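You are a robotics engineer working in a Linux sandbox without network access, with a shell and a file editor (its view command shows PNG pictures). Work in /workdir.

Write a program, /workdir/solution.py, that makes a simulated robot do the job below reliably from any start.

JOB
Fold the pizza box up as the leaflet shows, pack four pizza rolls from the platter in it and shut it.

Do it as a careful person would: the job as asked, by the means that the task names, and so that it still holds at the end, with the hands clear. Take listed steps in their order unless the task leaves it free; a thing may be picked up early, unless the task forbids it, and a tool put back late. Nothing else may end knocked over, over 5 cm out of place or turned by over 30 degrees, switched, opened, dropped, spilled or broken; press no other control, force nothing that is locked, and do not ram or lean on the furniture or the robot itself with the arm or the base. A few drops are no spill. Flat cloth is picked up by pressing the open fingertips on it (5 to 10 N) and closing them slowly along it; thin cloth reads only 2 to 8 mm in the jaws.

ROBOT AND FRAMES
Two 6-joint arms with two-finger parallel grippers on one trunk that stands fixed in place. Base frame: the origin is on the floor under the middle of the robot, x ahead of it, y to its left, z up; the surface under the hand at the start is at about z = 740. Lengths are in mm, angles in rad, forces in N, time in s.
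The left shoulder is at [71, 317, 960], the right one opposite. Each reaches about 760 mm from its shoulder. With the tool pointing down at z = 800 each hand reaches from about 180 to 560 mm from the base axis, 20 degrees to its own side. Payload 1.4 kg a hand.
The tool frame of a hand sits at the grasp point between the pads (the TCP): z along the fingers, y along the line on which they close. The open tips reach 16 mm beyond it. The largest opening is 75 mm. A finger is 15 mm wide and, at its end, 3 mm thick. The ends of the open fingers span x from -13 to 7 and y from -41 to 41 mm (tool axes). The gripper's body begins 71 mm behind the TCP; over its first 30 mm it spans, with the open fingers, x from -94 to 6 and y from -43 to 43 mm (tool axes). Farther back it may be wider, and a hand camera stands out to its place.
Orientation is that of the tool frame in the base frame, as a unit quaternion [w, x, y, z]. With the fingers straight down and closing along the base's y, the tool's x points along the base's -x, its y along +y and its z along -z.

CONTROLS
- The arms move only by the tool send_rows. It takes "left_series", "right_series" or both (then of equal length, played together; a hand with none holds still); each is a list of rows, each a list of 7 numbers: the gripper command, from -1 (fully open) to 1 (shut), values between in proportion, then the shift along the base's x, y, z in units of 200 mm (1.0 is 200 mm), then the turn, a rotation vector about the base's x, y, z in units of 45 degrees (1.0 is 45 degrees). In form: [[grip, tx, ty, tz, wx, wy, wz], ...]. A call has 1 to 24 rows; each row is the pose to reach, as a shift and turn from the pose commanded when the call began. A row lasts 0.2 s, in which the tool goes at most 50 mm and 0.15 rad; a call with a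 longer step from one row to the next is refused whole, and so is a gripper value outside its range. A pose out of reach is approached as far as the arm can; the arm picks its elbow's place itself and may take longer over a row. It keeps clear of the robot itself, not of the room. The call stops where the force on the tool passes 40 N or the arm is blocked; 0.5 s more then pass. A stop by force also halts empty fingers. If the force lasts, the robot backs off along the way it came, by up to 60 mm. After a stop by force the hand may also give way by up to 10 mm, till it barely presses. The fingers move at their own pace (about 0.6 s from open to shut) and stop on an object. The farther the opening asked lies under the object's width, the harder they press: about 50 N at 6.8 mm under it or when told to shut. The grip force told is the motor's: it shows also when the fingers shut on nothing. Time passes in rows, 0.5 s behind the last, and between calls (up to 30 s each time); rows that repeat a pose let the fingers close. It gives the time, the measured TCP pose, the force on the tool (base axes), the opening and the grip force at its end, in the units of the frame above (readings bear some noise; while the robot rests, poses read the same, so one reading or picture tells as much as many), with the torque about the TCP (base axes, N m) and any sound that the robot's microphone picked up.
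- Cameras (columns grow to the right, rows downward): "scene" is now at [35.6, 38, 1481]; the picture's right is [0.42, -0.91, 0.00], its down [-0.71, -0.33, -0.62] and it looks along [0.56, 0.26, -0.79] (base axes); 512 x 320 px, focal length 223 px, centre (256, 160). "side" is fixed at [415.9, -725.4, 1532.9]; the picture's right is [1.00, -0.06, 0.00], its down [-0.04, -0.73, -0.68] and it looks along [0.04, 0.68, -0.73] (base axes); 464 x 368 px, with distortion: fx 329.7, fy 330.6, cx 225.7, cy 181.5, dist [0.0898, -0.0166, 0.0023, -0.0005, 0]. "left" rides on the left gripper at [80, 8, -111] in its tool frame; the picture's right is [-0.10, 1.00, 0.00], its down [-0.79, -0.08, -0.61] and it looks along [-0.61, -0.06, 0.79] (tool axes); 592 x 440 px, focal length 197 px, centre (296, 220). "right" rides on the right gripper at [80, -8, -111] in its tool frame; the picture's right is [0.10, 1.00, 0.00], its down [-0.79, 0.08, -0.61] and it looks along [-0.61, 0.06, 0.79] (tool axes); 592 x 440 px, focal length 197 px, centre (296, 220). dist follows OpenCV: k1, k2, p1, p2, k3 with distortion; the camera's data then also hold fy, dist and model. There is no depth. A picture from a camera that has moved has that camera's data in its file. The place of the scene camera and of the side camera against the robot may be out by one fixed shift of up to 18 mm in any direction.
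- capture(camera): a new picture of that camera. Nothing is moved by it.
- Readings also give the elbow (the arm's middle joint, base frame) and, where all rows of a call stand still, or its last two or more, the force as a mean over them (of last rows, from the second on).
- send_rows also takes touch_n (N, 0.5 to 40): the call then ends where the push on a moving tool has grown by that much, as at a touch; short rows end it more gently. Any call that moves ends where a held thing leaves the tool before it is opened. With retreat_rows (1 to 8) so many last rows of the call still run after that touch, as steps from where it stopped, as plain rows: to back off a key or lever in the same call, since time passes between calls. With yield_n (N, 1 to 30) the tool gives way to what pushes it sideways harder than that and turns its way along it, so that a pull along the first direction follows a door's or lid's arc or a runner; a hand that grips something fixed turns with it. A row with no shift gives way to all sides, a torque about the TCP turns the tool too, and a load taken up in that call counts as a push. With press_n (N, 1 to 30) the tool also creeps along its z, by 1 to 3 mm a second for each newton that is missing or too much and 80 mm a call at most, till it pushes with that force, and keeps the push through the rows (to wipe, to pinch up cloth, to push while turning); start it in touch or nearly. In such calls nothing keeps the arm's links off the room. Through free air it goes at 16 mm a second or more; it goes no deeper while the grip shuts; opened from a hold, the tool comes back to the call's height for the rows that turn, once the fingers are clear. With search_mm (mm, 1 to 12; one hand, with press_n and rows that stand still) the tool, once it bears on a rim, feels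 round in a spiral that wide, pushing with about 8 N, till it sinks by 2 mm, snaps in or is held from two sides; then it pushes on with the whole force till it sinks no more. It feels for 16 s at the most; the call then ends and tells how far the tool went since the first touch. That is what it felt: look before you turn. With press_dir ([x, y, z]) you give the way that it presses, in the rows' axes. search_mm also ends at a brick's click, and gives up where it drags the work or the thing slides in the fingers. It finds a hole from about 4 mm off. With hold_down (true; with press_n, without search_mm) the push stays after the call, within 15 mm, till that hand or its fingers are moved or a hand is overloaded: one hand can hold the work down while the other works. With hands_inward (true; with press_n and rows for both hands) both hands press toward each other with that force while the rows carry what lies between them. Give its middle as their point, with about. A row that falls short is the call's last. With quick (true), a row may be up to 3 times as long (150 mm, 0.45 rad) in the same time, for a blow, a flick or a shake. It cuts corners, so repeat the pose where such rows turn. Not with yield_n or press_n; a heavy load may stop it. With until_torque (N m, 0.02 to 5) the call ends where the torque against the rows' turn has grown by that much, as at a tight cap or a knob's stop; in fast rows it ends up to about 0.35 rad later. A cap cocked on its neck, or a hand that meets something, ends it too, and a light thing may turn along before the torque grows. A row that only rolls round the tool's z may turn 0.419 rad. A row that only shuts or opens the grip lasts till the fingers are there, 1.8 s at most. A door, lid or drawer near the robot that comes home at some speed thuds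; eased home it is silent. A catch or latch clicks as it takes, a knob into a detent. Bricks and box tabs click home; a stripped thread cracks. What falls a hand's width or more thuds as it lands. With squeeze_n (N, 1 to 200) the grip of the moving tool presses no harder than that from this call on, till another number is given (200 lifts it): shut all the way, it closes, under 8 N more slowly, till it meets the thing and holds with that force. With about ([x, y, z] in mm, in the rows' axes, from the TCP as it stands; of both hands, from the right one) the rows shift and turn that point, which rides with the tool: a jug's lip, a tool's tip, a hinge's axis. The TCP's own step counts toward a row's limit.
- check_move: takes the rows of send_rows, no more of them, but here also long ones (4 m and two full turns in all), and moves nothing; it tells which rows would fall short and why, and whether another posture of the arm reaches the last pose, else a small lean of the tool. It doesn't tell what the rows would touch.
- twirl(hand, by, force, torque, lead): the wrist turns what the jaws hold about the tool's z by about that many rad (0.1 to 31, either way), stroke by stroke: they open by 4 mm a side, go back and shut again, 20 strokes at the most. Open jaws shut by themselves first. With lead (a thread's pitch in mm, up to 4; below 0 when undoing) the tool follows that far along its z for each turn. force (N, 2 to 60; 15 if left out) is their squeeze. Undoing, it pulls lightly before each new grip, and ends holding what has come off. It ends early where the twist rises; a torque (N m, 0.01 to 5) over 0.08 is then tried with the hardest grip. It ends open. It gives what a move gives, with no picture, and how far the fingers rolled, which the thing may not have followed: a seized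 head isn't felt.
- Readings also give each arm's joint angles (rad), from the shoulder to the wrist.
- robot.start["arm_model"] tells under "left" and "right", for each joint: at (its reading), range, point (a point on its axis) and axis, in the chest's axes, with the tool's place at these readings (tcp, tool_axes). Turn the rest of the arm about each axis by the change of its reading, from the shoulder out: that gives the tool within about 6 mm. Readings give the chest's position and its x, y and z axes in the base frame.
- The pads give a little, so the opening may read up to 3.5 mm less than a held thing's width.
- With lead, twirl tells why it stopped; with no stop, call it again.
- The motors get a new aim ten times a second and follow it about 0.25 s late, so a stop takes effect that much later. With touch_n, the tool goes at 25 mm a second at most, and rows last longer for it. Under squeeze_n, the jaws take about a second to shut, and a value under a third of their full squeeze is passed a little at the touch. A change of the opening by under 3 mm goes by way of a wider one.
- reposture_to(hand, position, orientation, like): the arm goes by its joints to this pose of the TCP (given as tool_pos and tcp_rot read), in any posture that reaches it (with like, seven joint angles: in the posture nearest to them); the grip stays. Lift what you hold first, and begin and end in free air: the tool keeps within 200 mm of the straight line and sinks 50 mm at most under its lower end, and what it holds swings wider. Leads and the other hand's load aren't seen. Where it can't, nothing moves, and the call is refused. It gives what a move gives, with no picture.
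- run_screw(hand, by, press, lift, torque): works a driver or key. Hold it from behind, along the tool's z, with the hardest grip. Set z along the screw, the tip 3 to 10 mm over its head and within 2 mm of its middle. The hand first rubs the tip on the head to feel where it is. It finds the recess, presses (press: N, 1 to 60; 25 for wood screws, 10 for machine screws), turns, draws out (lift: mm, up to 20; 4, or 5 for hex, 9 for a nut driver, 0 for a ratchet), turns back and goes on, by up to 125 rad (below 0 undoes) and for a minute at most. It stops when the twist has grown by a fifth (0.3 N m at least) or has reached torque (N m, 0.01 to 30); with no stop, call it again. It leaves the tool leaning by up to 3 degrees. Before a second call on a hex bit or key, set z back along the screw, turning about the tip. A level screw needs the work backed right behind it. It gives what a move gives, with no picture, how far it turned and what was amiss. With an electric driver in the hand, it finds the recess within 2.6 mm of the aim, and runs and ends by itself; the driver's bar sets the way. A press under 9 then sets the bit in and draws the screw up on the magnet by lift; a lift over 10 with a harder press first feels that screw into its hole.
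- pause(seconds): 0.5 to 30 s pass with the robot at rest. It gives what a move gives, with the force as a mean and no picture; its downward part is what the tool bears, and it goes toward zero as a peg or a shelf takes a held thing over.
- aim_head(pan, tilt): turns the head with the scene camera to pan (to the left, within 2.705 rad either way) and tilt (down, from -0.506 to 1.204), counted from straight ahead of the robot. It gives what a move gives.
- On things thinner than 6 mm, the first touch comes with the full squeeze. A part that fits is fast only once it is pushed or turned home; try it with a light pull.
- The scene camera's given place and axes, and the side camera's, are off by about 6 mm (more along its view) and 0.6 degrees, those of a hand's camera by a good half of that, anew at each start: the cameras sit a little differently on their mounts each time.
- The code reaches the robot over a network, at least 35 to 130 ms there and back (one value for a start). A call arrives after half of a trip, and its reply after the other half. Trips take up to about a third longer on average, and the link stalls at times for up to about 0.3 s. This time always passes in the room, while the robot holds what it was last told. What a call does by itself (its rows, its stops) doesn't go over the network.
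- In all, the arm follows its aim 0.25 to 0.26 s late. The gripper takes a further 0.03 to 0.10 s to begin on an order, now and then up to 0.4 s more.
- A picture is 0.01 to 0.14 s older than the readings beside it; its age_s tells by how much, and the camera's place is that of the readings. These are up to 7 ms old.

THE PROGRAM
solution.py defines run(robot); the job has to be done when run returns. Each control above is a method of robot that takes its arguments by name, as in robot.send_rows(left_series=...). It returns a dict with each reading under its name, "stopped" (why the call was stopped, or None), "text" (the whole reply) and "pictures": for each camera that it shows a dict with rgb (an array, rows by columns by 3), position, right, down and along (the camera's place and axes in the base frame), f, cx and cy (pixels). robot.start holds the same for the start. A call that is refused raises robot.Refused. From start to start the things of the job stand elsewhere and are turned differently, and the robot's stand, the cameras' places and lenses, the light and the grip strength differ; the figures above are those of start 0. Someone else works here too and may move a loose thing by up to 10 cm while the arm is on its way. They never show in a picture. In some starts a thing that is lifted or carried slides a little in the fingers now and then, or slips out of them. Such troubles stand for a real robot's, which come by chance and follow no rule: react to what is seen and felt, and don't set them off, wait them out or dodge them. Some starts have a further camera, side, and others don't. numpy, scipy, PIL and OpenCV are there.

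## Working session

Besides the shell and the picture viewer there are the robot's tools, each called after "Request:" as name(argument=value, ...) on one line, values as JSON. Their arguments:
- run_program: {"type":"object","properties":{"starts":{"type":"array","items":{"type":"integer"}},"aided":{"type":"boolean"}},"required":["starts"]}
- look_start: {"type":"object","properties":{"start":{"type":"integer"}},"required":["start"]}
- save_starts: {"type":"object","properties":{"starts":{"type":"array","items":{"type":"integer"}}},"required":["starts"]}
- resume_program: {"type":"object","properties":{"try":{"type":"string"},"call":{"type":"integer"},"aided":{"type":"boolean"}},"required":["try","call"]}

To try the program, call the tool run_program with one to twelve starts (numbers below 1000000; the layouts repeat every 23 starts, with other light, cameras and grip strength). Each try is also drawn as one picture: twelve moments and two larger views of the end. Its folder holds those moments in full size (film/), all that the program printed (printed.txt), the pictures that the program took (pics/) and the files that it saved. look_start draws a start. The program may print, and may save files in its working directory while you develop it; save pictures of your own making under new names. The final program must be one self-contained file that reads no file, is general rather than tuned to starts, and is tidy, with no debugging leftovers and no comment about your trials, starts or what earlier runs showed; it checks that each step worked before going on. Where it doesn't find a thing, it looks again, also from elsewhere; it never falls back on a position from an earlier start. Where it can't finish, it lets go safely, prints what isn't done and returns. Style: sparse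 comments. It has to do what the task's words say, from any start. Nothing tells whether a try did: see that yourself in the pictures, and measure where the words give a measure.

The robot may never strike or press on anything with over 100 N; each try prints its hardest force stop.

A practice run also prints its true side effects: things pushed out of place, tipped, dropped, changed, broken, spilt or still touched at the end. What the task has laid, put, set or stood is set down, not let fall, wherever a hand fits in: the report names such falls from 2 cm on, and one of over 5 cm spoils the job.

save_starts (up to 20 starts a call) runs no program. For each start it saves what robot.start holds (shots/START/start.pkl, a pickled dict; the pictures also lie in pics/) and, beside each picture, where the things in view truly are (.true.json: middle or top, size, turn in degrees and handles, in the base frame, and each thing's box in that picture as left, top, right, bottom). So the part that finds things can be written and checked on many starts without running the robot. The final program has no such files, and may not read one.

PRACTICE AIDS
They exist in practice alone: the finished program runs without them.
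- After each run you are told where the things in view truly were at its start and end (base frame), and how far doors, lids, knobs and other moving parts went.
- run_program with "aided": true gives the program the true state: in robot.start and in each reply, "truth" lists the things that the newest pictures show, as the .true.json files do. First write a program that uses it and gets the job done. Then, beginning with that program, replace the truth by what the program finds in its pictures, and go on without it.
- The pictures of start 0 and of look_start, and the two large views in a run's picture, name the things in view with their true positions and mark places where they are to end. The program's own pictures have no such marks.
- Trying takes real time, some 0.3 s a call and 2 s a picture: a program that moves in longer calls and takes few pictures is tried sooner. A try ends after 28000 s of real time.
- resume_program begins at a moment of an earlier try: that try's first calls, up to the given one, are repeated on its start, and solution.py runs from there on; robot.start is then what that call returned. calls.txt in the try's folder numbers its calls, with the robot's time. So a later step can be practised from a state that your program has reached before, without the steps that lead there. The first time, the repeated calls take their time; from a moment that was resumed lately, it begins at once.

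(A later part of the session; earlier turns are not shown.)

```bash
cd /workdir; cat src/b_vision.py
```

```text
# ---- Seeing

FINGERTIPS = np.array([[5.6, 38.5, 15.6], [5.6, -38.5, 15.6]])


def camera_pose(picture):
    U, _, V = np.linalg.svd(np.c_[picture['right'], picture['down'], picture['along']])
    return T(U @ V, picture['position'])


def project(picture, P):
    return (P[..., :2] / np.maximum(P[..., 2:], 1) * picture['f']
            + [picture['cx'] - .5, picture['cy'] - .5])


def from_above(picture, C, mask, xs, ys, z):
    """A mask of the picture as it lies on the level z; rows go along y, columns along x."""
    grid = np.stack(np.meshgrid(xs, ys, [z]), -1)[:, :, 0]
    pixels = np.float32(project(picture, apply(inv(C), grid)))
    return cv2.remap(np.uint8(mask), pixels, None, cv2.INTER_NEAREST)


def table_and_card(rgb):
    """Masks of the blue table and of whitish things, whatever the colour cast."""
    R, G, B = cv2.GaussianBlur(np.float32(rgb), (0, 0), 1.2).transpose(2, 0, 1)
    level = np.percentile(R, 97)
    white = (R >= .85 * min(level, 249)) & (R <= max(np.percentile(R, 60), 249))
    blue, green = (B - R) / (B + R + 10), (G - (R + B) / 2) / (G + 10)
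    if white.any():
        blue, green = blue - np.median(blue[white]), green - np.median(green[white])
    return ((blue > .1) & (B > .3 * level),
            (blue < .085) & (blue > -.11) & (abs(green) < .05) & (R > .45 * level))


def orange(rgb):
    R, G, B = cv2.GaussianBlur(np.float32(rgb), (0, 0), .8).transpose(2, 0, 1)
    mask = np.uint8(((R - B) / (R + B + 20) > .22) & (R > 1.12 * G))
    return cv2.morphologyEx(mask, cv2.MORPH_CLOSE, np.ones((3, 3)))


def table_edge(picture, C):
    xs = np.arange(170, 520, 2.)
    blue = from_above(picture, C, table_and_card(picture['rgb'])[0], xs,
                      np.arange(-600, 400, 5.), TABLE - 28)
    blue = cv2.morphologyEx(blue, cv2.MORPH_OPEN, np.ones((3, 11)))
    rows = blue[blue.any(1)]
    if len(rows) < 30:
        raise Stuck("the table's edge is not to be seen")
    return np.percentile(xs[rows.argmax(1)], 40)


def find_rolls(picture, C, edge):
    """The middles of the round orange things on the table, the clearest first."""
    xs, ys = np.arange(edge - 40, 800, 2.), np.arange(-500, 620, 2.)
    mask = np.float32(from_above(picture, C, orange(picture['rgb']), xs, ys, TABLE + 14))
    y, x = np.mgrid[-17:18, -17:18] * 2.
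    disc, ring = np.hypot(x, y) <= 25, abs(np.hypot(x, y) - 32) <= 2
    match = cv2.filter2D(mask, -1, disc / disc.sum() - .5 * ring / ring.sum())
    match, found = cv2.GaussianBlur(match, (0, 0), 2), []
    while match.max() > .45 and len(found) < 8:
        row, column = np.unravel_index(match.argmax(), match.shape)
        found.append(np.array([xs[column], ys[row]]))
        cv2.circle(match, (int(column), int(row)), 20, 0, -1)
    return found


def card_and_ring(angles):
    """Points on the card, and points on the table around it."""
    F, on, footprint = frames(angles), [], np.zeros((340, 640), np.uint8)
    grid = np.stack(np.meshgrid(np.arange(-396, 240, 16), np.arange(-168, 169, 16), [0]), -1)
    grid = grid.reshape(-1, 3)
    for name, (normals, offsets) in zip(NAMES, HULLS):
        on.append(apply(F[name], grid[(grid[:, :2] @ normals.T - offsets).max(1) < -3]))
        outline = apply(F[name], [(*corner, 0) for corner in PANELS[name][3]])
        cv2.fillPoly(footprint, [np.int32(outline[:, :2] + [400, 170])], 1)
    away = cv2.distanceTransform(1 - footprint, cv2.DIST_L2, 3)[grid[:, 1] + 170, grid[:, 0] + 400]
    return np.vstack(on), grid[(away > 4) & (away < 36)]


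def locate(picture, hidden, C, angles, around, reach, turn):
    """The likeliest places of the box by colour: rows of a score up to 1, x, y and yaw."""
    on, ring = card_and_ring(angles)
    P, layer = np.vstack([on, ring]), np.repeat([0, 1], [len(on), len(ring)])
    table, card = (mask & (hidden == 0) for mask in table_and_card(picture['rgb']))
    value = np.float32([card - 3. * table, 1.5 * table - .7 * card]) / (len(on) + 1.5 * len(ring))
    value, Ci, size = np.pad(value, ((0, 0), (1, 1), (1, 1))), inv(C), hidden.shape[::-1]

    def rate(centre, reach, step, turn, turn_step):
        d = np.arange(-reach, reach + .1, step)
        xy = np.stack(np.meshgrid(d, d), -1).reshape(-1, 2) + centre[:2]
        origins, out = np.float32(apply(Ci, np.c_[xy, np.full(len(xy), TABLE)])), []
        for yaw in centre[2] + rad(np.arange(-turn, turn + .1, turn_step)):
            turned = np.float32(P @ (Ci[:3, :3] @ rotv([0, 0, yaw])).T)
            u = np.clip(project(picture, origins[:, None] + turned) + 1.5, 0, np.add(size, 1))
            u = u.astype(int)
            out.append(np.c_[value[layer, u[..., 1], u[..., 0]].sum(1), xy, np.full(len(xy), yaw)])
        return np.vstack(out)

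    rated, best = rate(np.array(around), reach, 14, turn, 5), []
    for _ in range(4):
        top = rated[rated[:, 0].argmax(), 1:]
        fine = rate(top, 12, 4, 4.5, 1.5)
        best.append(fine[fine[:, 0].argmax()])
        rated = rated[norm((rated[:, 1:] - top) * [1, 1, 150], axis=1) > 40]
    return sorted(best, key=lambda row: -row[0])


def fingertip_pixel(picture, mount, tip):
    """The end of the dark finger near this point of the tool frame, or None."""
    end, shaft = project(picture, apply(inv(mount), [tip, tip + [-5, 0, -20]]))
    along = (end - shaft) / norm(end - shaft)
    across = np.array([-along[1], along[0]])
    a, b = np.arange(-22, 16, .25), np.arange(-16, 16, .25)
    X = end + a[:, None, None] * along + b[None, :, None] * across
    grey = map_coordinates(np.float32(picture['rgb'].max(2)), [X[..., 1], X[..., 0]], order=1)
    dark, light = np.percentile(grey, 3), np.median(grey[-30:])
    count, labels = cv2.connectedComponents(np.uint8(grey < (dark + light) / 2))
    if count < 2 or light - dark < 50:
        return None
    blob = labels == np.bincount(labels[0], minlength=count)[1:].argmax() + 1
    i, width = np.where(blob.any(1))[0].max(), blob.sum(1)
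    if not 25 <= i <= len(a) - 8 or width[i - 10] > 30 or width[i - 24] > 48 or width[i - 8] < 8:
        return None
    return end + a[i] * along + b[np.where(blob[i - 5:i + 1])[1]].mean() * across


def hand_eye(pictures, mount):
    """The camera's place on the hand, from where it shows the open fingertips, or None."""
    seen = [[u for u in (fingertip_pixel(p, mount, tip) for p in pictures) if u is not None]
            for tip in FINGERTIPS]
    if not all(seen):
        return None
    seen, shift = np.array([np.median(u, 0) for u in seen]), np.zeros(3)

    def error(shift):
        return (project(pictures[0], apply(inv(T(None, shift) @ mount), FINGERTIPS)) - seen).ravel()

    for _ in range(4):
        slope = np.array([error(shift + .1 * e) - error(shift) for e in np.eye(3)]).T * 10
        shift -= np.linalg.lstsq(slope, error(shift), rcond=None)[0]
    return T(None, shift) @ mount if abs(error(shift)).max() < 1.5 else None


def own_hand(picture, mount, gap):
    """A mask of what the gripper hides from its own camera."""
    mask, y = np.zeros(picture['rgb'].shape[:2], np.uint8), gap / 2
    for side, part in product((1, -1), (
            [(6, -9, -114), (6, 21, -114), (6, 22, -90), (6, -9, -90)],
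            [(6, -9, -96), (6, 31, -95), (6, 43, -78), (6, 37, -58), (6, -9, -58)],
            [(6, y - 1, 18), (6, y + 4, 18), (-8, y - 1, 17), (6, y + 22, -48),
             (6, y + 22, -75), (6, y - 2, -64), (-52, y - 1, -56)])):
        corners = project(picture, apply(inv(mount), np.multiply(part, [1, side, 1])))
        cv2.fillConvexPoly(mask, cv2.convexHull(np.int32(corners)), 1)
    return cv2.dilate(mask, np.ones((7, 7)))


def ray_hits(panel_poses, eye, P):
    """For rays from the eye through P: how far behind P they meet each panel."""
    out, length = np.full((len(P), len(NAMES)), np.inf), norm(P - eye, axis=1)
    for i, (A, (normals, offsets)) in enumerate(zip(panel_poses, HULLS)):
        start, way = (eye - A[:3, 3]) @ A[:3, :3], (P - eye) @ A[:3, :3]
        t = -start[2] / (way[:, 2] + 1e-9)
        hit = (t > 0) & ((start[:2] + t[:, None] * way[:, :2]) @ normals.T < offsets).all(1)
        out[hit, i] = ((t - 1) * length)[hit]
    out[np.arange(len(P)), EDGE_PANEL] = np.inf
    return out.min(1)


def edges_seen(panel_poses, eye):
    """The edges' near and far rims, tangents and outward ways; which show, which against the room."""
    A = panel_poses[EDGE_PANEL]
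    P = np.einsum('nij,nj->ni', A[:, :3, :3], EDGE_POINT) + A[:, :3, 3]
    N, Z = np.einsum('nij,nj->ni', A[:, :3, :3], EDGE_NORMAL), A[:, :3, 2]
    view = (eye - P) / norm(eye - P, axis=1)[:, None]
    facing = (Z * view).sum(1)
    half = 1.5 * Z * np.sign(facing)[:, None]
    near = P + half
    far = np.where(((N * view).sum(1) > 0)[:, None], P - half, near)
    tangent = np.cross(Z, N)
    outward = np.cross(tangent, view)
    outward *= (np.sign((outward * N).sum(1)) / (norm(outward, axis=1) + 1e-9))[:, None]
    behind = ray_hits(panel_poses, eye, far + 1.5 * outward)
    free = np.isinf(behind) | ((behind < 5) & (abs(facing) > .2))
    return near, far, tangent, outward, ray_hits(panel_poses, eye, near) > -3, free


class View:
    """A picture of a hand's camera, made ready for finding the card's edges."""

    def __init__(self, hand, q, picture, hidden):
        self.hand, self.q, self.picture, self.hidden = hand, q, picture, hidden
        rgb = np.float32(picture['rgb'])
        self.grey = cv2.GaussianBlur(rgb[..., 0], (0, 0), .7)
        dark = np.uint8(rgb.max(2) < .42 * np.percentile(self.grey, 85))
        dark = cv2.morphologyEx(dark, cv2.MORPH_OPEN, np.ones((6, 6)))
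        rolls = cv2.morphologyEx(orange(rgb), cv2.MORPH_OPEN, np.ones((13, 13)))
        self.covered = hidden | cv2.dilate(dark | rolls, np.ones((7, 7)))

    def search(self, pixels, normals, reach, free):
        """Along each normal: the best edge's offset and strength, and whether the place shows."""
        t = np.arange(-np.ceil(reach.max()) - 1, np.ceil(reach.max()) + 1.1, .5)
        X = pixels[:, None] + t[None, :, None] * normals[:, None]
        grey = map_coordinates(self.grey, [X[..., 1], X[..., 0]], order=1, cval=np.nan)
        shows = map_coordinates(self.covered, [X[..., 1], X[..., 0]], order=0, cval=1)[:, 1:-1] == 0
        step = np.nan_to_num(2 * (grey[:, :-2] - grey[:, 2:]) / (grey[:, :-2] + grey[:, 2:] + 20))
        step, t = np.where(free[:, None], step, abs(step)) * shows, t[1:-1]
        weight = np.exp(-.5 * (t / reach[:, None])**2) * (abs(t) <= reach[:, None])
        k = np.clip((np.sqrt(np.maximum(step, 0)) * weight).argmax(1), 1, len(t) - 2)
        a, b, c = (step[np.arange(len(k)), k + j] for j in (-1, 0, 1))
        shows = shows[:, len(t) // 2]
        found = (b > np.where(free, .06, .035)) & (b >= .9 * np.maximum(a, c)) & (a > 0) & (c > 0)
        fine = np.clip(.25 * (a - c) / np.minimum(a - 2 * b + c, -1e-6), -.5, .5)
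        return t[k] + fine, b * (found & shows), shows


def arm_states(first, end):
    return {hand: np.arange(first, end) + 18 + 24 * i for i, hand in enumerate(HANDS)}


STATES, ANGLES = 66, np.arange(4, 18)
OFFSET, PLAY, CAMERA = arm_states(0, 6), arm_states(6, 12), arm_states(12, 15)
SHIFT, TILT, SAG = arm_states(15, 18), arm_states(18, 20), arm_states(20, 24)
PLAY_SPREAD = rad([.2, .15, .2, .45, .45, .35])
TILT_CENTRE = [400, 0, 760]


class Estimate:
    """A Kalman filter of the box's x, y, yaw and level, of its creases and of the arms' errors."""

    def __init__(self):
        self.x, spread = np.zeros(STATES), np.full(STATES, 1e-3)
        self.x[2:4], spread[:4] = [np.pi / 2, TABLE], [18, 18, .04, 1.5]
        for hand in HANDS:
            spread[OFFSET[hand]], spread[PLAY[hand]] = rad([.8, .8, .8, 3, 2, 3.5]), PLAY_SPREAD
            spread[CAMERA[hand]], spread[SHIFT[hand]], spread[TILT[hand]] = rad(.4), 15, rad(.5)
            spread[SAG[hand]] = rad([.04, .05, .25, .3])
            self.x[SAG[hand]], self.x[TILT[hand]] = rad([.04, .06, .85, .85]), rad([0, -.6])
        spread[SHIFT[RIGHT][:2]] = 1
        self.P = np.diag(spread**2)
        self.eye, self.last_q, self.locked = {}, {}, False
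        self.fitting = self.showing = np.zeros(len(NAMES))

    def box(self, x=None):
        x = self.x if x is None else x
        return T(rotv([0, 0, x[2]]), x[[0, 1, 3]])

    def angle(self, name):
        return np.degrees(self.x[ANGLES[HINGES.index(name)]])

    def guess(self, name, deg, spread):
        i = ANGLES[HINGES.index(name)]
        self.P[i] = self.P[:, i] = 0
        self.x[i], self.P[i, i] = rad(deg), rad(spread)**2

    def lock(self):
        self.locked = True
        for name, deg in LOCKED.items():
            self.guess(name, deg, .2)

    def shake(self, mm, deg):
        self.P[[0, 1, 2], [0, 1, 2]] += [mm**2, mm**2, rad(deg)**2]

    def place(self, x_y_yaw, mm, deg):
        self.x[:3] = x_y_yaw
        self.P[:3] = self.P[:, :3] = 0
        self.shake(mm, deg)

    def joint_error(self, hand, q, x=None):
        x = self.x if x is None else x
        return x[OFFSET[hand]] + x[PLAY[hand]] + np.r_[0, x[SAG[hand]] * gravity_load(hand, q), 0]

    def footing(self, hand, x):
        return T(None, x[SHIFT[hand]]) @ about(TILT_CENTRE, [*x[TILT[hand]], 0])

    def tool(self, hand, q):
        """Where the tool truly is at these readings."""
        return self.footing(hand, self.x) @ fk(hand, q + self.joint_error(hand, q))

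    def reading(self, hand, M):
        """The pose that is read when the tool truly is at M."""
        q = ik(hand, inv(self.footing(hand, self.x)) @ M)[0]
        return fk(hand, q - self.joint_error(hand, q))

    def camera(self, hand, q, x=None):
        """The camera's true pose; also the tool's, and the joints' axes."""
        x = self.x if x is None else x
        A, points, axes = joint_axes(hand, q + self.joint_error(hand, q, x))
        M = self.footing(hand, x)
        A = M @ A
        C = about(A[:3, 3], A[:3, :3] @ x[CAMERA[hand]]) @ A @ self.eye[hand]
        return C, A, apply(M, points), axes @ M[:3, :3].T

    def moved(self, hand, q):
        """Forgets the joints' play as far as they have turned, and lets the creases drift."""
        i, turned = PLAY[hand], abs(q - self.last_q.get(hand, q))
        kept = np.ones(STATES)
        kept[i] = np.exp(-turned / .15 - turned.max())
        self.x *= kept
        self.P *= np.outer(kept, kept)
        self.P[i, i] += PLAY_SPREAD**2 * (1 - kept[i]**2)
        self.P[ANGLES, ANGLES] += rad(.5)**2 * (self.x[ANGLES] > .1) * list(map(self.loose, HINGES))
        self.last_q[hand] = q

    def loose(self, name):
        return not (self.locked and name in LOCKED)

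    def expected_edges(self, view, x):
        """For each edge point in view: its panel, pixel, normal, width, freedom, weight, Jacobian."""
        hand, picture, B, F = view.hand, view.picture, self.box(x), frames(x[ANGLES])
        C, A, points, axes = self.camera(hand, view.q, x)
        Ci, poses = inv(C), np.array([B @ F[name] for name in NAMES])
        near, far, tangent, outward, seen, free = edges_seen(poses, C[:3, 3])
        Pc = apply(Ci, near)
        u = project(picture, Pc)
        seen &= EDGE_WHEN_LOCKED if self.locked else EDGE_CUT
        seen &= (Pc[:, 2] > 25) & ((u > 2) & (u < np.subtract(view.grey.shape[::-1], 3))).all(1)
        t = project(picture, apply(Ci, near + .5 * tangent)) - u
        length = norm(t, axis=1) + 1e-9
        n = np.c_[t[:, 1], -t[:, 0]] / length[:, None]
        n *= np.sign(((project(picture, apply(Ci, near + .5 * outward)) - u) * n).sum(1))[:, None]
        width = np.maximum(((project(picture, apply(Ci, far)) - u) * n).sum(1), 0)
        depth = np.maximum(Pc[:, 2:], 1)
        slope = np.c_[n, -(n * Pc[:, :2]).sum(1) / depth[:, 0]] * picture['f'] / depth @ C[:3, :3].T
        moment = np.cross(near, slope)

        def turning(points, axes):
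            return moment @ axes.T - slope @ np.cross(axes, points).T

        creases = [(apply(pose, [*PANELS[name][1], 0]),
                    pose[:3, :3] @ np.cross([*PANELS[name][2], 0], UP))
                   for pose, name in zip(poses[1:], HINGES)]
        J = np.zeros((len(u), STATES))
        J[:, [0, 1, 3]], J[:, 2:3] = slope, turning(B[None, :3, 3], UP[None])
        J[:, ANGLES] = turning(*map(np.array, zip(*creases))) * MOVED_BY[EDGE_PANEL]
        J[:, OFFSET[hand]] = J[:, PLAY[hand]] = -turning(points, axes)
        J[:, CAMERA[hand]] = -turning(A[:3, 3], A[:3, :3].T)
        J[:, SHIFT[hand]], J[:, TILT[hand]] = -slope, -turning(TILT_CENTRE, np.eye(3)[:2])
        J[:, SAG[hand]] = J[:, OFFSET[hand][1:5]] * gravity_load(hand, view.q)
        return [a[seen] for a in (EDGE_PANEL, u, n, width, free, np.minimum(2 * length, 1), J)]

    def updated(self, view, skip=(), start=None):
        """A copy that is fitted to the view's edges, and the merit of that fit."""
        new = copy.deepcopy(self)
        new.fitting = new.showing = np.zeros(len(NAMES))
        x, P, information = (self.x if start is None else start).copy(), self.P, np.linalg.inv(self.P)
        used = np.array([not any(hangs_on(name, root) for root in skip) for name in NAMES])
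        for softness in (1000, 400, 150, 60, 25, 10, 4, 2, 1, 1):
            panel, u, n, width, free, weight, J = self.expected_edges(view, x)
            if len(u) < 10:
                return new, 0
            reach = np.clip(3 * np.sqrt(abs(((J @ P) * J).sum(1))) + 1.5 + width / 2, 2, 45)
            if start is not None:
                reach = np.minimum(reach, 6 + width / 2)
            offset, strength, shows = view.search(u + n * width[:, None] / 2, n, reach, free)
            found, dx = (strength > 0) & used[panel], np.zeros(STATES)
            for _ in range(4):
                miss = offset + width / 2 - J @ dx
                miss = np.where(abs(miss - width) < abs(miss), miss - width, miss)
                w = found * weight / (1 + (miss / np.maximum(reach / 4, .6))**2)
                w /= 2 * softness * (1 + .3 * width)
                hessian = information + J.T @ (J * w[:, None])
                dx += np.linalg.solve(hessian, J.T @ (w * miss) - information @ (x + dx - self.x))
            x, P = x + dx, np.linalg.inv(hessian)
        new.x, new.P = x, (P + P.T) / 2
        new.fitting = np.bincount(panel, found & (abs(miss) < 1.2), len(NAMES))
        new.showing = np.bincount(panel, shows & used[panel], len(NAMES))
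        surprise = (x - self.x) @ information @ (x - self.x)
        return new, new.count * (1.5 - .5 / max(new.share, .1)) - .3 * surprise

    @property
    def count(self):
        return self.fitting.sum()

    @property
    def share(self):
        return self.count / max(self.showing.sum(), 1)

    def score(self, view, **degrees):
        """How well the view shows the outline with these creases at these angles."""
        x = self.x.copy()
        for name, deg in degrees.items():
            x[ANGLES[HINGES.index(name)]] = rad(deg)
        _, u, n, width, free, weight, _ = self.expected_edges(view, x)
        if not len(u):
            return 0
        offset, strength, shows = view.search(u + n * width[:, None] / 2, n, 2.5 + width / 2, free)
        near = np.exp(-np.maximum(abs(offset) - width / 2, 0)**2 / 8)
        return weight @ (np.minimum(strength / .12, 1) * near - .5 * shows)
```

```bash
cd /workdir; cat src/c_arms.py
```

```text
# ---- Moving and looking

class Arms:
    """Moves the hands to true poses in the box frame, and keeps track of the box."""

    def __init__(self, robot):
        self.robot, self.last, self.est = robot, robot.start, Estimate()
        self.command = {hand: self.read(hand) for hand in HANDS}
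        self.opening = {hand: 75. for hand in HANDS}
        self.bias = {hand: np.zeros(3) for hand in HANDS}
        self.unsure, self.rolls, self.clicked = {}, [], False
        self.random = np.random.default_rng(0)

    @property
    def box(self):
        return self.est.box()

    @property
    def angles(self):
        return self.est.x[ANGLES]

    def crease(self, name):
        return crease(self.angles, name)

    def read(self, hand):
        w, *xyz = self.last[hand + '_tcp_rot']
        return T(Rotation.from_quat([*xyz, w]).as_matrix(), self.last[hand + '_tool_pos'])

    def q(self, hand):
        return ik(hand, self.read(hand))[0]

    def at(self, hand):
        return inv(self.box) @ self.est.tool(hand, self.q(hand))

    def tip(self, hand):
        return apply(self.at(hand), [0, 0, 16])

    def jaws(self, hand):
        return self.last[hand + '_finger_gap']

    def tip_jacobian(self, hand, q, y=0):
        A, points, axes = joint_axes(hand, q)
        return np.cross(axes, (apply(A, [1, y, 16]) - points) / 1000)

    def aim(self, hand, M, force=None, y=0):
        """The command for a pose, led beyond it so that the soft joints give this force at the tip."""
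        A = self.est.reading(hand, T(None, self.bias[hand]) @ self.box @ M)
        if force is None:
            return A
        q = ik(hand, A)[0]
        lead = self.tip_jacobian(hand, q, y) @ self.box[:3, :3] @ force / STIFFNESS
        X = fk(hand, q + lead)
        return fk(hand, q + lead / max(1, apart(A, X, 105, .36), abs(X[2, 3] - A[2, 3]) / 75))

    def play(self, hand, way, step=40, turn=.13, resumes=3, **options):
        """Sends the arm through pairs of a command and an opening; False if it was stopped."""
        A, gap, rows = self.command[hand], self.opening[hand], []
        reached = A
        for M, wanted in way:
            gap = gap if wanted is None else wanted
            for X in between(A, M, step, turn):
                if ik(hand, X)[1] < -.25:
                    raise Stuck('a pose is out of reach')
                rows += [(Y, gap) for Y in between(reached, within_reach(hand, X), 49.5, .1495)]
                reached = rows[-1][0]
            A = M
        while rows:
            size = int(np.ceil(len(rows) / np.ceil(len(rows) / 24)))
            series = [[float(v) for v in (np.clip(1 - gap / 37.5, -1, 1), *shift / 200, *w / rad(45))]
                      for M, gap in rows[:size] for shift, w in [change(self.command[hand], M)]]
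            self.last = self.robot.send_rows(**{hand + '_series': series}, **options)
            text = self.last['text']
            self.clicked |= 'click' in text
            cut = re.search(r'(?:stopped in|out of reach.*?) rows? (\d+)', text)
            done = min(int(cut[1]), size) if cut else size
            self.command[hand], self.opening[hand] = rows[done - 1]
            if self.last['stopped']:
                self.command[hand] = self.read(hand)
                if resumes and 'left the tool' in text:
                    return self.play(hand, rows[done - 1:], step, turn, resumes - 1, **options)
            if cut or self.last['stopped']:
                return False
            rows = rows[size:]
        return True

    def move(self, hand, way, **options):
        """The way holds a pose and an opening, and where it presses a force and the tip's y."""
        return self.play(hand, [(self.aim(hand, M, *push), gap) for M, gap, *push in way], **options)

    def to(self, hand, M, gap=None, force=None, **options):
        return self.move(hand, [(M, gap, force)], **options)

    def stay(self, hand, rows, gap=None, **options):
        return self.play(hand, [(self.command[hand], gap)] * rows, **options)

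    def exact(self, hand, M, gap=None, tolerance=1.5):
        """Goes to a pose and makes up for what friction and sag leave short."""
        for k in range(4):
            self.to(hand, M, gap)
            error = self.box[:3, :3] @ (M - self.at(hand))[:3, 3]
            if norm(error) < tolerance or k == 3:
                return
            self.bias[hand] = np.clip(self.bias[hand] + np.clip(.8 * error, -8, 8), -15, 15)

    def follow(self, hand, M, gap=None, most=18, tolerance=2, tries=2):
        """Goes to a pose against a light resistance; gives how far the tip stays short."""
        q = ik(hand, self.aim(hand, M))[0]
        for _ in range(tries):
            lag = ik(hand, self.command[hand])[0] - self.q(hand)
            J = self.tip_jacobian(hand, self.q(hand)) / np.sqrt(STIFFNESS)[:, None]
            push = norm(np.linalg.lstsq(J, lag * np.sqrt(STIFFNESS), rcond=None)[0])
            going = self.play(hand, [(fk(hand, q + lag * min(1, most / (push + .01))), gap)], 12)
            short = norm(apply(M, [0, 0, 16]) - self.tip(hand))
            if short < tolerance or not going:
                break
        return short

    def clearance(self, hand, Q, gap, skip=(), fingers=True, others=None):
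        """For each posture, the least clearance from room, card, rolls and the other arm."""
        P, r = spheres(hand, Q + self.est.joint_error(hand, Q[-1]), gap)
        near = clear_of_card(P, self.box, self.angles, skip)
        for xy in self.rolls:
            near = np.minimum(near, np.hypot(np.maximum(norm(P[..., :2] - xy, axis=-1) - 26, 0),
                                             np.maximum(P[..., 2] - TABLE - 24, 0)))
        mate = other(hand)
        arms = [clear_of_arm(P, r, *spheres(mate, q, self.jaws(mate))) - 10
                for q in ([self.q(mate)] if others is None else others)]
        things = (near - r)[:, :None if fingers else -FINGER_BEADS].min(1)
        return np.min([clear_of_room(P, r), things, *arms], 0)

    def route(self, hand, goal, gap):
        """Postures that lead to a command through free air, and the clearance they have to spare."""
        poses = self.read(hand), goal
        ends = postures(hand, poses)[0]
        slack = self.clearance(hand, ends, gap) - 3

        def judge(via):
            stops = [ends[0], *via, ends[1]]
            Q = np.vstack([np.linspace(a, b, int(abs(b - a).max() / .07) + 2)[1:]
                           for a, b in zip(stops, stops[1:])])
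            need = np.min([d + 60 * abs(Q - q).max(1) for d, q in zip(slack, ends)], 0)
            return Q, (self.clearance(hand, Q, gap) - np.minimum(need, 22)).min()

        best = judge([])
        for k in range(150):
            if best[1] >= 0:
                break
            lift, via = (30, 60, 100, 150)[k % 4], []
            for M, q in zip(poses, ends):
                higher, margin = ik(hand, raised(M, lift))
                via.append(higher if margin > 0 else q - [0, lift / 400, 0, 0, 0, 0])
            if k > 3:
                detour = np.mean(via, 0) + self.random.normal(0, .35, 6) * [1, 1, 1, 1.5, 1.5, 1]
                via = [via[0], detour, via[1]][k % 3 == 0:3 - (k % 5 == 0)]
            via = np.clip(via, LIMITS[:, 0] + .05, LIMITS[:, 1] - .05)
            best = max(best, judge(via), key=lambda t: t[1])
        return best

    def resync(self, hand):
        astray = apart(self.command[hand], self.read(hand), 11, .05) > 1
        if astray:
            self.command[hand] = self.read(hand)
        return astray

    def travel(self, hand, M, gap=None, least=-15):
        self.bias[hand] = np.zeros(3)
        gap, goal = self.opening[hand] if gap is None else gap, self.aim(hand, M)
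        Q, spare = self.route(hand, goal, gap)
        if spare < least:
            raise Stuck('there is no clear way')
        self.resync(hand)
        arrived = self.play(hand, [(fk(hand, q), gap) for q in Q[(len(Q) - 1) % 2::2]], 48, .145)
        if not arrived or self.resync(hand) and not self.play(hand, [(goal, gap)]):
            raise Stuck('the arm was stopped on its way')

    def park(self, hand):
        if apart(self.read(hand), PARKED[hand], 60, .3) < 1:
            return
        q = self.q(hand)
        if q[2] < .9:
            self.play(hand, [(fk(hand, q + [0, -.35, .45, -.1, 0, 0]), None)])
        self.travel(hand, inv(self.box) @ PARKED[hand], least=-np.inf)

    def rate(self, hand, poses, gap=20, skip=NAMES, fingers=False, others=None):
        """Up to 1 for poses that are well within reach and clear; minus infinity if they won't do."""
        Q, margin = postures(hand, [self.aim(hand, M) for M in poses])
        clear = self.clearance(hand, Q, gap, skip, fingers, others).min() if margin > .02 else -99
        if clear < -3:
            return -np.inf
        return min(margin / .25, clear / 15, 1) - (clear < 0) - .02 * abs(Q[0] - self.q(hand)).max()

    def choose(self, hand, options, poses, cost=lambda *option: 0, **room):
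        score, best = max(((self.rate(hand, poses(*option), **room) - cost(*option), option)
                           for option in options), default=(-np.inf, None))
        if score == -np.inf:
            raise Stuck('the place is out of reach')
        return best

    def approach(self, hand, opening, options, poses, *cost, **room):
        """Goes to the first pose of the best option, and makes sure that the box is still there."""
        options = list(options)
        for _ in range(4):
            best, before = self.choose(hand, options, poses, *cost, **room), self.box
            self.travel(hand, poses(*best)[0], opening)
            if self.look(hand) and apart(before, self.box, 15, .08) < 1:
                return best
            if apart(before, self.box, 45, .2) > 1:
                break
        raise Stuck('the box is no longer where it was')

    def capture(self, camera):
        return self.robot.capture(camera=camera)['pictures'][camera]

    def arm_mask(self, picture, hands):
        mask = np.zeros(picture['rgb'].shape[:2], np.uint8)
        for hand in hands:
            P, radii = spheres(hand, self.q(hand), self.jaws(hand))
            P = apply(inv(camera_pose(picture)), P[0])
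            for u, p, r in zip(project(picture, P), P, radii):
                if p[2] > r + 20:
                    size = (r + 12) * picture['f'] * norm(p) / p[2]**2
                    cv2.circle(mask, (int(u[0]), int(u[1])), int(size), 1, -1)
        return mask

    def view(self, hand, q=None, picture=None):
        picture = picture or self.capture(hand)
        hidden = self.arm_mask(picture, [other(hand)])
        hidden |= own_hand(picture, self.est.eye[hand], self.jaws(hand))
        return View(hand, self.q(hand) if q is None else q, picture, hidden)

    def priors(self, view):
        """Ever wider beliefs of where the box is, each with the trust that it deserves."""
        for wide in (0, 1, 2.5):
            prior, i = copy.deepcopy(self.est), PLAY[view.hand]
            prior.P[i, i] += (wide * PLAY_SPREAD)**2
            prior.shake(5 * wide, 2 * wide)
            yield prior, 1 - .04 * wide
        C = self.est.camera(view.hand, view.q)[0]
        for _, *place in locate(view.picture, view.hidden, C, self.angles, self.est.x[:3], 126, 40):
            prior = copy.deepcopy(self.est)
            prior.place(place, 8, 3)
            yield prior, .8

    def fit(self, view):
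        """Updates the estimate from a view, if the view bears it out."""
        self.est.moved(view.hand, view.q)
        fits = []
        for k, (prior, trust) in enumerate(self.priors(view)):
            new, merit = prior.updated(view, self.unsure)
            fits.append((merit * trust, prior, new))
            _, prior, new = max(fits, key=lambda t: t[0])
            if new.count > 40 and new.share > (.84 if k < 2 else .66 if new.locked else .72):
                break
        again = False
        for name, fitting, showing in zip(HINGES, new.fitting[1:], new.showing[1:]):
            amiss = new.share > .55 and showing >= 12 and fitting < .3 * showing
            if new.loose(name) and (amiss or name in self.unsure):
                low, high = self.unsure.get(name, (-9, 111))
                tried = np.r_[new.angle(name), np.arange(low, high + 1, 3.)]
                scores = [new.score(view, **{name: a}) - abs(a - tried[0]) / 20 for a in tried]
                if name in self.unsure or max(scores) > scores[0] + 8:
                    again = True
                    for estimate in (prior, new):
                        estimate.guess(name, tried[np.argmax(scores)], 3)
        if again:
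            new = prior.updated(view, start=new.x)[0]
        good = new.count > 40 and new.share > (.56 if new.count > 110 else .66)
        if good:
            self.est, self.unsure = new, {}
        return good

    def viewpoint(self, hand, X, Y, z, leans, azimuths=range(0, 360, 30), gap=None):
        def poses(azimuth, lean):
            return [over(X, Y, z, azimuth, lean)]

        best = self.choose(hand, product(azimuths, leans), poses, gap=75, skip=(), fingers=True)
        self.travel(hand, poses(*best)[0], gap)

    def expect(self, **spans):
        """For creases just worked on: the least, the likeliest and the greatest angle."""
        for name, (low, likely, high) in spans.items():
            self.est.guess(name, likely, 4)
            self.unsure[name] = low, high

    def look(self, hand):
        """Finds the box again; False if the hand had to go elsewhere for it."""
        if self.fit(self.view(hand)):
            return True
        self.est.shake(10, 4)
        self.look_around(hand)
        return False

    def look_around(self, hand):
        for X, Y, z in ((0, 30, 130), (-100, 60, 170), (70, 40, 110), (130, 0, 100)):
            try:
                self.viewpoint(hand, X, Y, z, (-35, -15, 15, 35))
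            except Stuck:
                continue
            if self.fit(self.view(hand)):
                return
        raise Stuck('the box is not to be seen')

    def survey(self, hand, spots):
        """Learns the errors of an arm and of its camera from views of the blank."""
        shots = []
        for k, (X, Y, z, lean) in enumerate(spots):
            try:
                self.viewpoint(hand, X, Y, z, (-lean, lean), range(20 * k, 360, 60), 75)
            except Stuck:
                continue
            shots.append((self.q(hand), self.capture(hand)))
            mount = inv(self.read(hand)) @ camera_pose(shots[-1][1])
        if not shots:
            raise Stuck('the blank is out of reach')
        eye = hand_eye([picture for _, picture in shots], mount)
        self.est.eye[hand] = mount if eye is None else eye
        if not [shot for shot in shots if self.fit(self.view(hand, *shot))]:
            del self.est.eye[hand]
            raise Stuck('the blank is not to be seen')
```

```bash
cd /workdir; sed -n 1,380p src/d_job.py
```

```text
# ---- The job

ALONG = {'nS': (0, -45, 45), 'fS': (0, -45, 45), 'nW': (-10, 20, -40), 'fW': (-10, 20, -40),
         'FL': (0, -35, 35)}
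FLIPS = (0, 1)
SPOTS = np.array([(-34, -34), (-34, 34), (34, -34), (34, 34)])
HEAD_TILT = 1.


def grasp(xy, z, yaw, tilt):
    R = rz(yaw) @ ry(-tilt) @ DOWN
    return T(R, [*xy, z] - R @ [0, 0, 12])


def rocked(deg):
    """The motion that tips the box back over its rear crease."""
    return about([-96.6, 0, 0], [0, -rad(deg), 0])


class Job(Arms):

    def __init__(self, robot):
        super().__init__(robot)
        self.peak = dict.fromkeys(HINGES, 0)
        self.head_error, self.edge, self.jammed = np.zeros(2), None, False

    # Finding things

    def overview(self, pan=0):
        for hand in HANDS:
            self.park(hand)
        self.robot.aim_head(pan=pan, tilt=HEAD_TILT)
        picture = self.capture('scene')
        return picture, T(None, [*self.head_error, 0]) @ camera_pose(picture)

    def spot_box(self, picture, C):
        score, *place = locate(picture, self.arm_mask(picture, HANDS), C, self.angles,
                               (440, -190, np.pi / 2), 266, 90)[0]
        return np.array(place) if score > .3 else None

    def find(self):
        for pan in (0, -.4, .4):
            place = self.spot_box(*self.overview(pan))
            if place is not None:
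                break
        else:
            raise Stuck('the box is not to be seen')
        self.est.place(place, 20, 2.5)
        if RIGHT in self.est.eye:
            self.look_around(RIGHT)
        else:
            self.survey(RIGHT, [(-20, 0, 50, 0), (-130, 20, 90, 20), (-230, 30, 90, 20),
                                (-30, 30, 70, 20)])
        if self.edge is None:
            picture, C = self.overview()
            place = self.spot_box(picture, C)
            if place is not None and norm(self.est.x[:2] - place[:2]) < 55:
                self.head_error = self.est.x[:2] - place[:2]
            C = T(None, [*self.head_error, 0]) @ camera_pose(picture)
            self.edge = table_edge(picture, C)
            self.rolls = find_rolls(picture, C, self.edge)

    def on_table(self, point):
        return apply(self.box, point)[0] > self.edge + 6

    # Moving the box

    def wall(self, name, X, flip, pitch=0, lean=0, depth=22):
        """The pose that grips a side wall."""
        angle = self.est.angle(name)
        return finger(self.crease(name), X if name == 'nS' else -X, *polar(48.3 - depth, angle),
                      angle + lean, 0, flip, pitch)

    def grip(self, hand, M, gap=30):
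        self.exact(hand, M, gap)
        self.to(hand, M, 0, squeeze_n=200)
        self.stay(hand, 1)
        return self.jaws(hand) > .8

    def let_go(self, hand, M, gap=30, lift=50):
        self.to(hand, M, gap)
        self.to(hand, raised(M, lift))

    def way_to(self, goal):
        return between(np.eye(4), inv(self.box) @ goal, 15, .06)

    def shift(self, goal):
        """Slides the box toward a pose by one of its side walls."""
        self.park(LEFT)
        way = self.way_to(goal)
        walls = [name for name in ('nS', 'fS') if self.peak[name] > 100]
        options = product((1, .5), walls, (-40, 30), FLIPS, (0, -20, 20), (0, 10, 25))

        def poses(part, *option):
            M, last = self.wall(*option, depth=24), int(part * (len(way) - 1))
            return [raised(M, 45), M, way[last // 2] @ M, way[last] @ M]

        def cost(part, name, X, flip, pitch, lean):
            return 2 - 2 * part + .3 * (name == 'fS') + X / 400 + abs(pitch) / 100 + lean / 50

        part, *option = self.approach(RIGHT, 30, options, poses, cost, gap=30)
        M, way = self.wall(*option, depth=24), self.way_to(goal)
        held, motion = self.grip(RIGHT, M), np.eye(4)
        if held:
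            start = self.at(RIGHT)
            self.move(RIGHT, [(X @ M, 0) for X in way[:int(part * (len(way) - 1)) + 1]])
            motion = self.at(RIGHT) @ inv(start)
        self.let_go(RIGHT, motion @ M)
        B = self.box @ motion
        self.est.x[:3] = *B[:2, 3], np.arctan2(B[1, 0], B[0, 0])
        self.est.shake(6, 4)
        self.look(RIGHT)

    def drag(self, goal):
        """Draws the flat blank toward a pose under the open fingertips."""
        def poses(X, Y, azimuth):
            M = over(X, Y, 3, azimuth)
            return [raised(M, 40), M, T(None, shift) @ M]

        shift = (inv(self.box) @ goal)[:3, 3]
        shift *= min(1, 90 / (norm(shift) + 1))
        places = product((0, -60, 60, -200), (0, 45), range(0, 360, 45))
        options = [o for o in places if self.on_table([o[0], o[1] + 40, 0])]
        _, M, end = poses(*self.approach(RIGHT, 75, options, poses, gap=75))
        self.exact(RIGHT, raised(M, 8), 75, 2)
        self.move(RIGHT, [(M, 75, [0, 0, -n]) for n in (0, 5, 10)]
                  + [(X, 75, [0, 0, -10]) for X in between(M, end, 12, 1)])
        self.to(RIGHT, raised(self.at(RIGHT), 45))
        self.est.x[:2] += (self.box[:3, :3] @ shift)[:2] * .7
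        self.est.shake(20, 5)
        self.look(RIGHT)

    def stand(self, x, inset, y=-195, front=200):
        """A pose for the box: so far in from the table's edge, its front clear of the platter."""
        x = max(x, self.edge + inset)
        y = min([y] + [ry - 76 - front for rx, ry in self.rolls if abs(rx - x) < 165 and ry > 0])
        return T(rz(90), [x, y, self.box[2, 3]])

    def settle(self, *place, **more):
        for _ in range(5):
            goal = self.stand(*place, **more)
            if apart(self.box, goal, 12, rad(4)) < 1:
                return
            self.shift(goal)
        raise Stuck('the box does not stay where it is put')

    # Creasing the sides, the wings and the flap

    def pinch_pose(self, name, x, flip, inside, phi, gap):
        """The inner fingertip stands on the card inside the crease."""
        return finger(self.crease(name), x, -inside, 1.5, phi, gap, flip, 0, -1)

    def pinch_plan(self, name):
        inside = min(68 - WIDTH[name], 22)
        options = [(x, flip) for x, flip in product(ALONG[name], FLIPS)
                   if self.on_table(apply(self.crease(name), [x, WIDTH[name], 0]))]

        def poses(*option):
            M = self.pinch_pose(name, *option, inside, 86, 73)
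            return [raised(M, 45), M, self.pinch_pose(name, *option, inside, 118, 50)]

        return options, poses, lambda x, flip: abs(x) / 200

    def pinch(self, name, phi):
        """Lifts a flat panel: one finger pins the card, the other takes its edge and rolls it up."""
        option = self.approach(RIGHT, 73, *self.pinch_plan(name), gap=70)
        start, inside = self.est.angle(name), min(68 - WIDTH[name], 22)
        span = WIDTH[name] * np.cos(rad(start)) + inside
        wide, side = min(span + 6, 75), -(-1)**option[1]
        force = self.crease(name)[:3, :3] @ [0, -3, -21]

        def pose(phi, gap):
            return self.pinch_pose(name, *option, inside, phi, gap)

        self.exact(RIGHT, raised(pose(phi, wide), 10), wide, 1)
        press = [(pose(phi, wide), wide, k * force, side * wide / 2) for k in (0, .15, .4, .7, 1)]
        shut = [(pose(phi, span), span - 25, force, side * span / 2)] * 3
        roll = [(pose(a, span - (a - 87)**2 / 200), span - 25, force, side * span / 2)
                for a in np.linspace(phi, 118, 6)[1:]]
        if (self.move(RIGHT, [(raised(pose(phi, wide), 4), wide)] + press)
                and self.move(RIGHT, shut, squeeze_n=13)
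                and self.move(RIGHT, roll, step=49, turn=.149)):
            self.stay(RIGHT, 2)
        self.to(RIGHT, self.at(RIGHT), wide)
        self.to(RIGHT, raised(pose(90, wide), 45), squeeze_n=200)
        self.est.shake(3, 1)
        self.expect(**{name: (start - 3, start + 10, start + 27)})
        self.look(RIGHT)

    def crimp_pose(self, name, x, flip, angle, phi, depth, gap):
        """The outer finger lies under the panel's edge, with so much of it beyond the edge."""
        tip = polar(WIDTH[name], angle) - polar(depth, phi) + polar(1.5, phi - 90)
        return finger(self.crease(name), x, *tip, phi, gap, flip, 0, 1)

    def crimp_depth(self, name, start, phi):
        return min((WIDTH[name] * np.sin(rad(start)) - .5) / np.sin(rad(phi)), .45 * WIDTH[name])

    def crimp_plan(self, name, turns):
        def poses(x, flip, phi, turn):
            start = max(self.est.angle(name), 15)
            phi = max(phi, start)
            out = [self.crimp_pose(name, x, flip, a, max(a, phi),
                                   self.crimp_depth(name, start, phi), 20) for a in (start, 90, turn)]
            return [drawn_back(out[0], 45)] + out

        def cost(x, flip, phi, turn):
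            return abs(x) / 200 + max(phi, self.est.angle(name)) / 150 - turn / 60

        return product(ALONG[name], FLIPS, (55, 65, 75, 84), turns), poses, cost

    def crimp(self, name, turns):
        """Grips a lifted panel and bends it far over; False if the fingers missed it."""
        x, flip, phi, turn = self.approach(RIGHT, 30, *self.crimp_plan(name, turns))
        start = max(self.est.angle(name), 12)
        phi = max(phi, start)
        depth = self.crimp_depth(name, start, phi)
        gap = min(depth * np.tan(rad(phi - start)) + 3, .8 * WIDTH[name])

        def pose(angle, gap=3):
            return self.crimp_pose(name, x, flip, angle, max(angle, phi), depth, gap)

        wide = T(None, self.crease(name)[:3, :3] @ [0, *polar(3, phi - 90)]) @ pose(start, gap + 7)
        self.exact(RIGHT, drawn_back(wide, depth + 8), gap + 7)
        self.exact(RIGHT, wide, gap + 7, 1)
        self.move(RIGHT, [(pose(start, gap), 0)] * 2, squeeze_n=200)
        held = self.jaws(RIGHT) > .8
        if held:
            held = self.move(RIGHT, [(pose(a), 0) for a in np.linspace(start, turn, 12)[1:]])
            self.stay(RIGHT, 4)
            held = held and .8 < self.jaws(RIGHT) < 5
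            rest = max(.57 * turn, phi - 10)
            self.move(RIGHT, [(pose(a), 0) for a in np.linspace(turn, rest, 6)[1:]])
            self.let_go(RIGHT, pose(rest), 25, 45)
        else:
            self.to(RIGHT, drawn_back(pose(start, gap), 45), 30)
        self.est.shake(8, 3)
        rest = lasting(turn)
        self.expect(**{name: (rest - 21, rest, rest + 3) if held else (0, start, 81)})
        self.peak[name] = turn if held else 0
        self.look(RIGHT)
        return held

    def squeeze(self, name, peak=160, top=122):
        """Pins the card inside a standing panel and shuts the jaws to lay the panel nearly flat."""
        def poses(*option):
            M = self.pinch_pose(name, *option, inside, 95, 75)
            return [raised(M, 60), M, self.pinch_pose(name, *option, inside, top, 50)]

        edge = WIDTH[name] * np.cos(rad(self.est.angle(name))) + 1.5
        inside = min(68 - edge, 40)
        option = self.approach(RIGHT, 75, product(ALONG[name], FLIPS), poses,
                               lambda x, flip: abs(x) / 200, gap=70)
        touch = inside + edge - 5
        end = ((1.5 + inside * np.sin(rad(peak)) + 1.5 * np.cos(rad(peak)))
               / np.sin(rad(peak - top + 90)))
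        force = self.crease(name)[:3, :3] @ [0, -2, -14]

        def row(phi, gap, share=1):
            return (self.pinch_pose(name, *option, inside, phi, gap), gap, share * force,
                    -(-1)**option[1] * gap / 2)

        self.exact(RIGHT, raised(row(95, 75)[0], 10), 75, 2)
        roll = zip(np.linspace(95, top, 6), np.linspace(70, touch, 6))
        shut = np.linspace(touch - 4, end - 1.5, max(int((touch - end - 3) / 4), 2))
        done = (self.move(RIGHT, [row(95, 75, k) for k in (0, .3, .65, 1)], squeeze_n=200)
                and self.move(RIGHT, [row(*r) for r in roll])
                and self.move(RIGHT, [row(top, gap) for gap in shut]) and self.stay(RIGHT, 2))
        pinned = apply(inv(self.crease(name)) @ self.at(RIGHT), [0, 0, 16])[2] < 14
        if done and pinned and self.jaws(RIGHT) < end + 1:
            self.peak[name] = peak
        self.move(RIGHT, [row(top, gap, done) for gap in np.linspace(end + 5, touch, 5)]
                  + [row(100, 70)[:2]])
        self.to(RIGHT, raised(row(95, 70)[0], 60))
        self.est.shake(4, 2)
        self.expect(**{name: (15, 84, 96)})
        self.look(RIGHT)

    def creased(self, name, peak):
        return self.peak[name] >= peak and self.est.angle(name) > lasting(peak) - 18

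    def fold(self, name, peak):
        """Bends a panel over to this angle at least, so that it stays up."""
        turns = (peak,) if name == 'FL' else (120, 127, 134, 141, 147)
        leans = cycle((86, 85.2, 86.8, 86, 84.5, 87.5))
        for _ in range(12):
            if self.creased(name, peak):
                return
            if self.est.angle(name) < 15:
                self.pinch(name, next(leans))
            elif self.est.angle(name) > 52 and peak > 120:
                self.squeeze(name)
            elif not self.crimp(name, turns) and self.est.angle(name) < 30:
                self.pinch(name, next(leans))
        raise Stuck('a panel does not stay folded')

    def foldable(self, name):
        try:
            self.choose(RIGHT, *self.pinch_plan(name), gap=70)
            self.choose(RIGHT, *self.crimp_plan(name, (120,)))
        except Stuck:
            return False
        return True

    def sides(self):
        for _ in range(5):
            if self.creased('nS', 110) or self.creased('fS', 110):
                break
            name = next(filter(self.foldable, ('nS', 'fS')), None)
            if name:
                self.fold(name, 110)
            else:
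                self.drag(self.stand(400, 165))
        for name in ('nS', 'fS'):
            if not self.creased(name, 140):
                self.settle(385, 162 if name == 'nS' and self.est.angle(name) < 30 else 55)
                self.fold(name, 140)

    def lid_edges(self):
        """The flap gets a light crease only: its spring is what holds the shut lid."""
        for name, peak, inset in (('fW', 155, 55), ('nW', 155, 148), ('FL', 105, 70)):
            if not self.creased(name, peak):
                self.settle(420, inset, front=100)
                self.fold(name, peak)

    # The ears

    def ear(self, name):
        side, end = 1 if name[0] == 'n' else -1, 1 if name[1] == 'F' else -1

        def pose(flip, angle, wall=90):
            y, z = polar(31.4, wall)
            R = rz(90 - 90 * end - side * end * angle)
            hinge = [end * 93.3, side * (91.6 + y), z + 1.5]
            return T(R @ rz(180 * flip) @ DOWN, hinge + R @ [45 if flip else 37, 0, 16])

        def poses(flip, lead, top):
            start = self.est.angle(name) + lead
            return [raised(pose(flip, start), 40)] + [pose(flip, a) for a in np.linspace(start, top, 9)]

        def swing(a, b):
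            return self.move(RIGHT, [(pose(flip, angle), 0) for angle in
                                     np.linspace(a, b, int(abs(b - a) / 8) + 2)[1:]], turn=.149)

        options = product(FLIPS, (0, 8, 16, 24, 32), (162, 155, 148, 140, 125))
        flip, lead, top = self.approach(RIGHT, 30, options, poses,
                                        lambda flip, lead, top: lead / 100 - top / 50)
        start = self.est.angle(name)
        rest = start + lead
        if self.grip(RIGHT, pose(flip, rest, self.est.angle(name[0] + 'S')), 26 + lead):
            if swing(rest, top) and self.stay(RIGHT, 3) and self.jaws(RIGHT) > .8:
                self.peak[name] = max(self.peak[name], top)
            rest = .52 * top
            swing(top, rest)
        self.let_go(RIGHT, pose(flip, rest, 86), 26, 40)
        self.est.shake(4, 2)
        self.expect(**{name: (min(start, rest) - 9, rest, rest + 9)})
        self.look(RIGHT)

    def turn_in(self, name, least):
        for _ in range(4):
            if self.peak[name] >= 140 and self.est.angle(name) > least:
                return
            self.ear(name)
        raise Stuck('an ear does not stay in')

    def ears(self):
        def pose(z, flip, phi, pitch):
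            return finger(self.crease('FW'), 0, 86, z, phi, 0, flip, pitch)

        self.settle(385, 55)
        self.park(RIGHT)
        if LEFT not in self.est.eye:
            self.survey(LEFT, [(100, 10, 60, 15), (110, 30, 90, 25), (150, 0, 60, 35)])
        hold = self.approach(LEFT, 0, product(FLIPS, (45, 52), (0, -15, 15)),
                             lambda *option: [pose(40, *option), pose(1.5, *option)],
                             lambda flip, phi, pitch: phi / 200 + abs(pitch) / 150)
        self.exact(LEFT, pose(10, *hold), 0, 2)
        self.move(LEFT, [(pose(3, *hold), 0, [0, 0, -n]) for n in (0, 3, 6, 8)])
        for name in ('nFE', 'fFE', 'fBE', 'nBE'):
            self.turn_in(name, 72)
```

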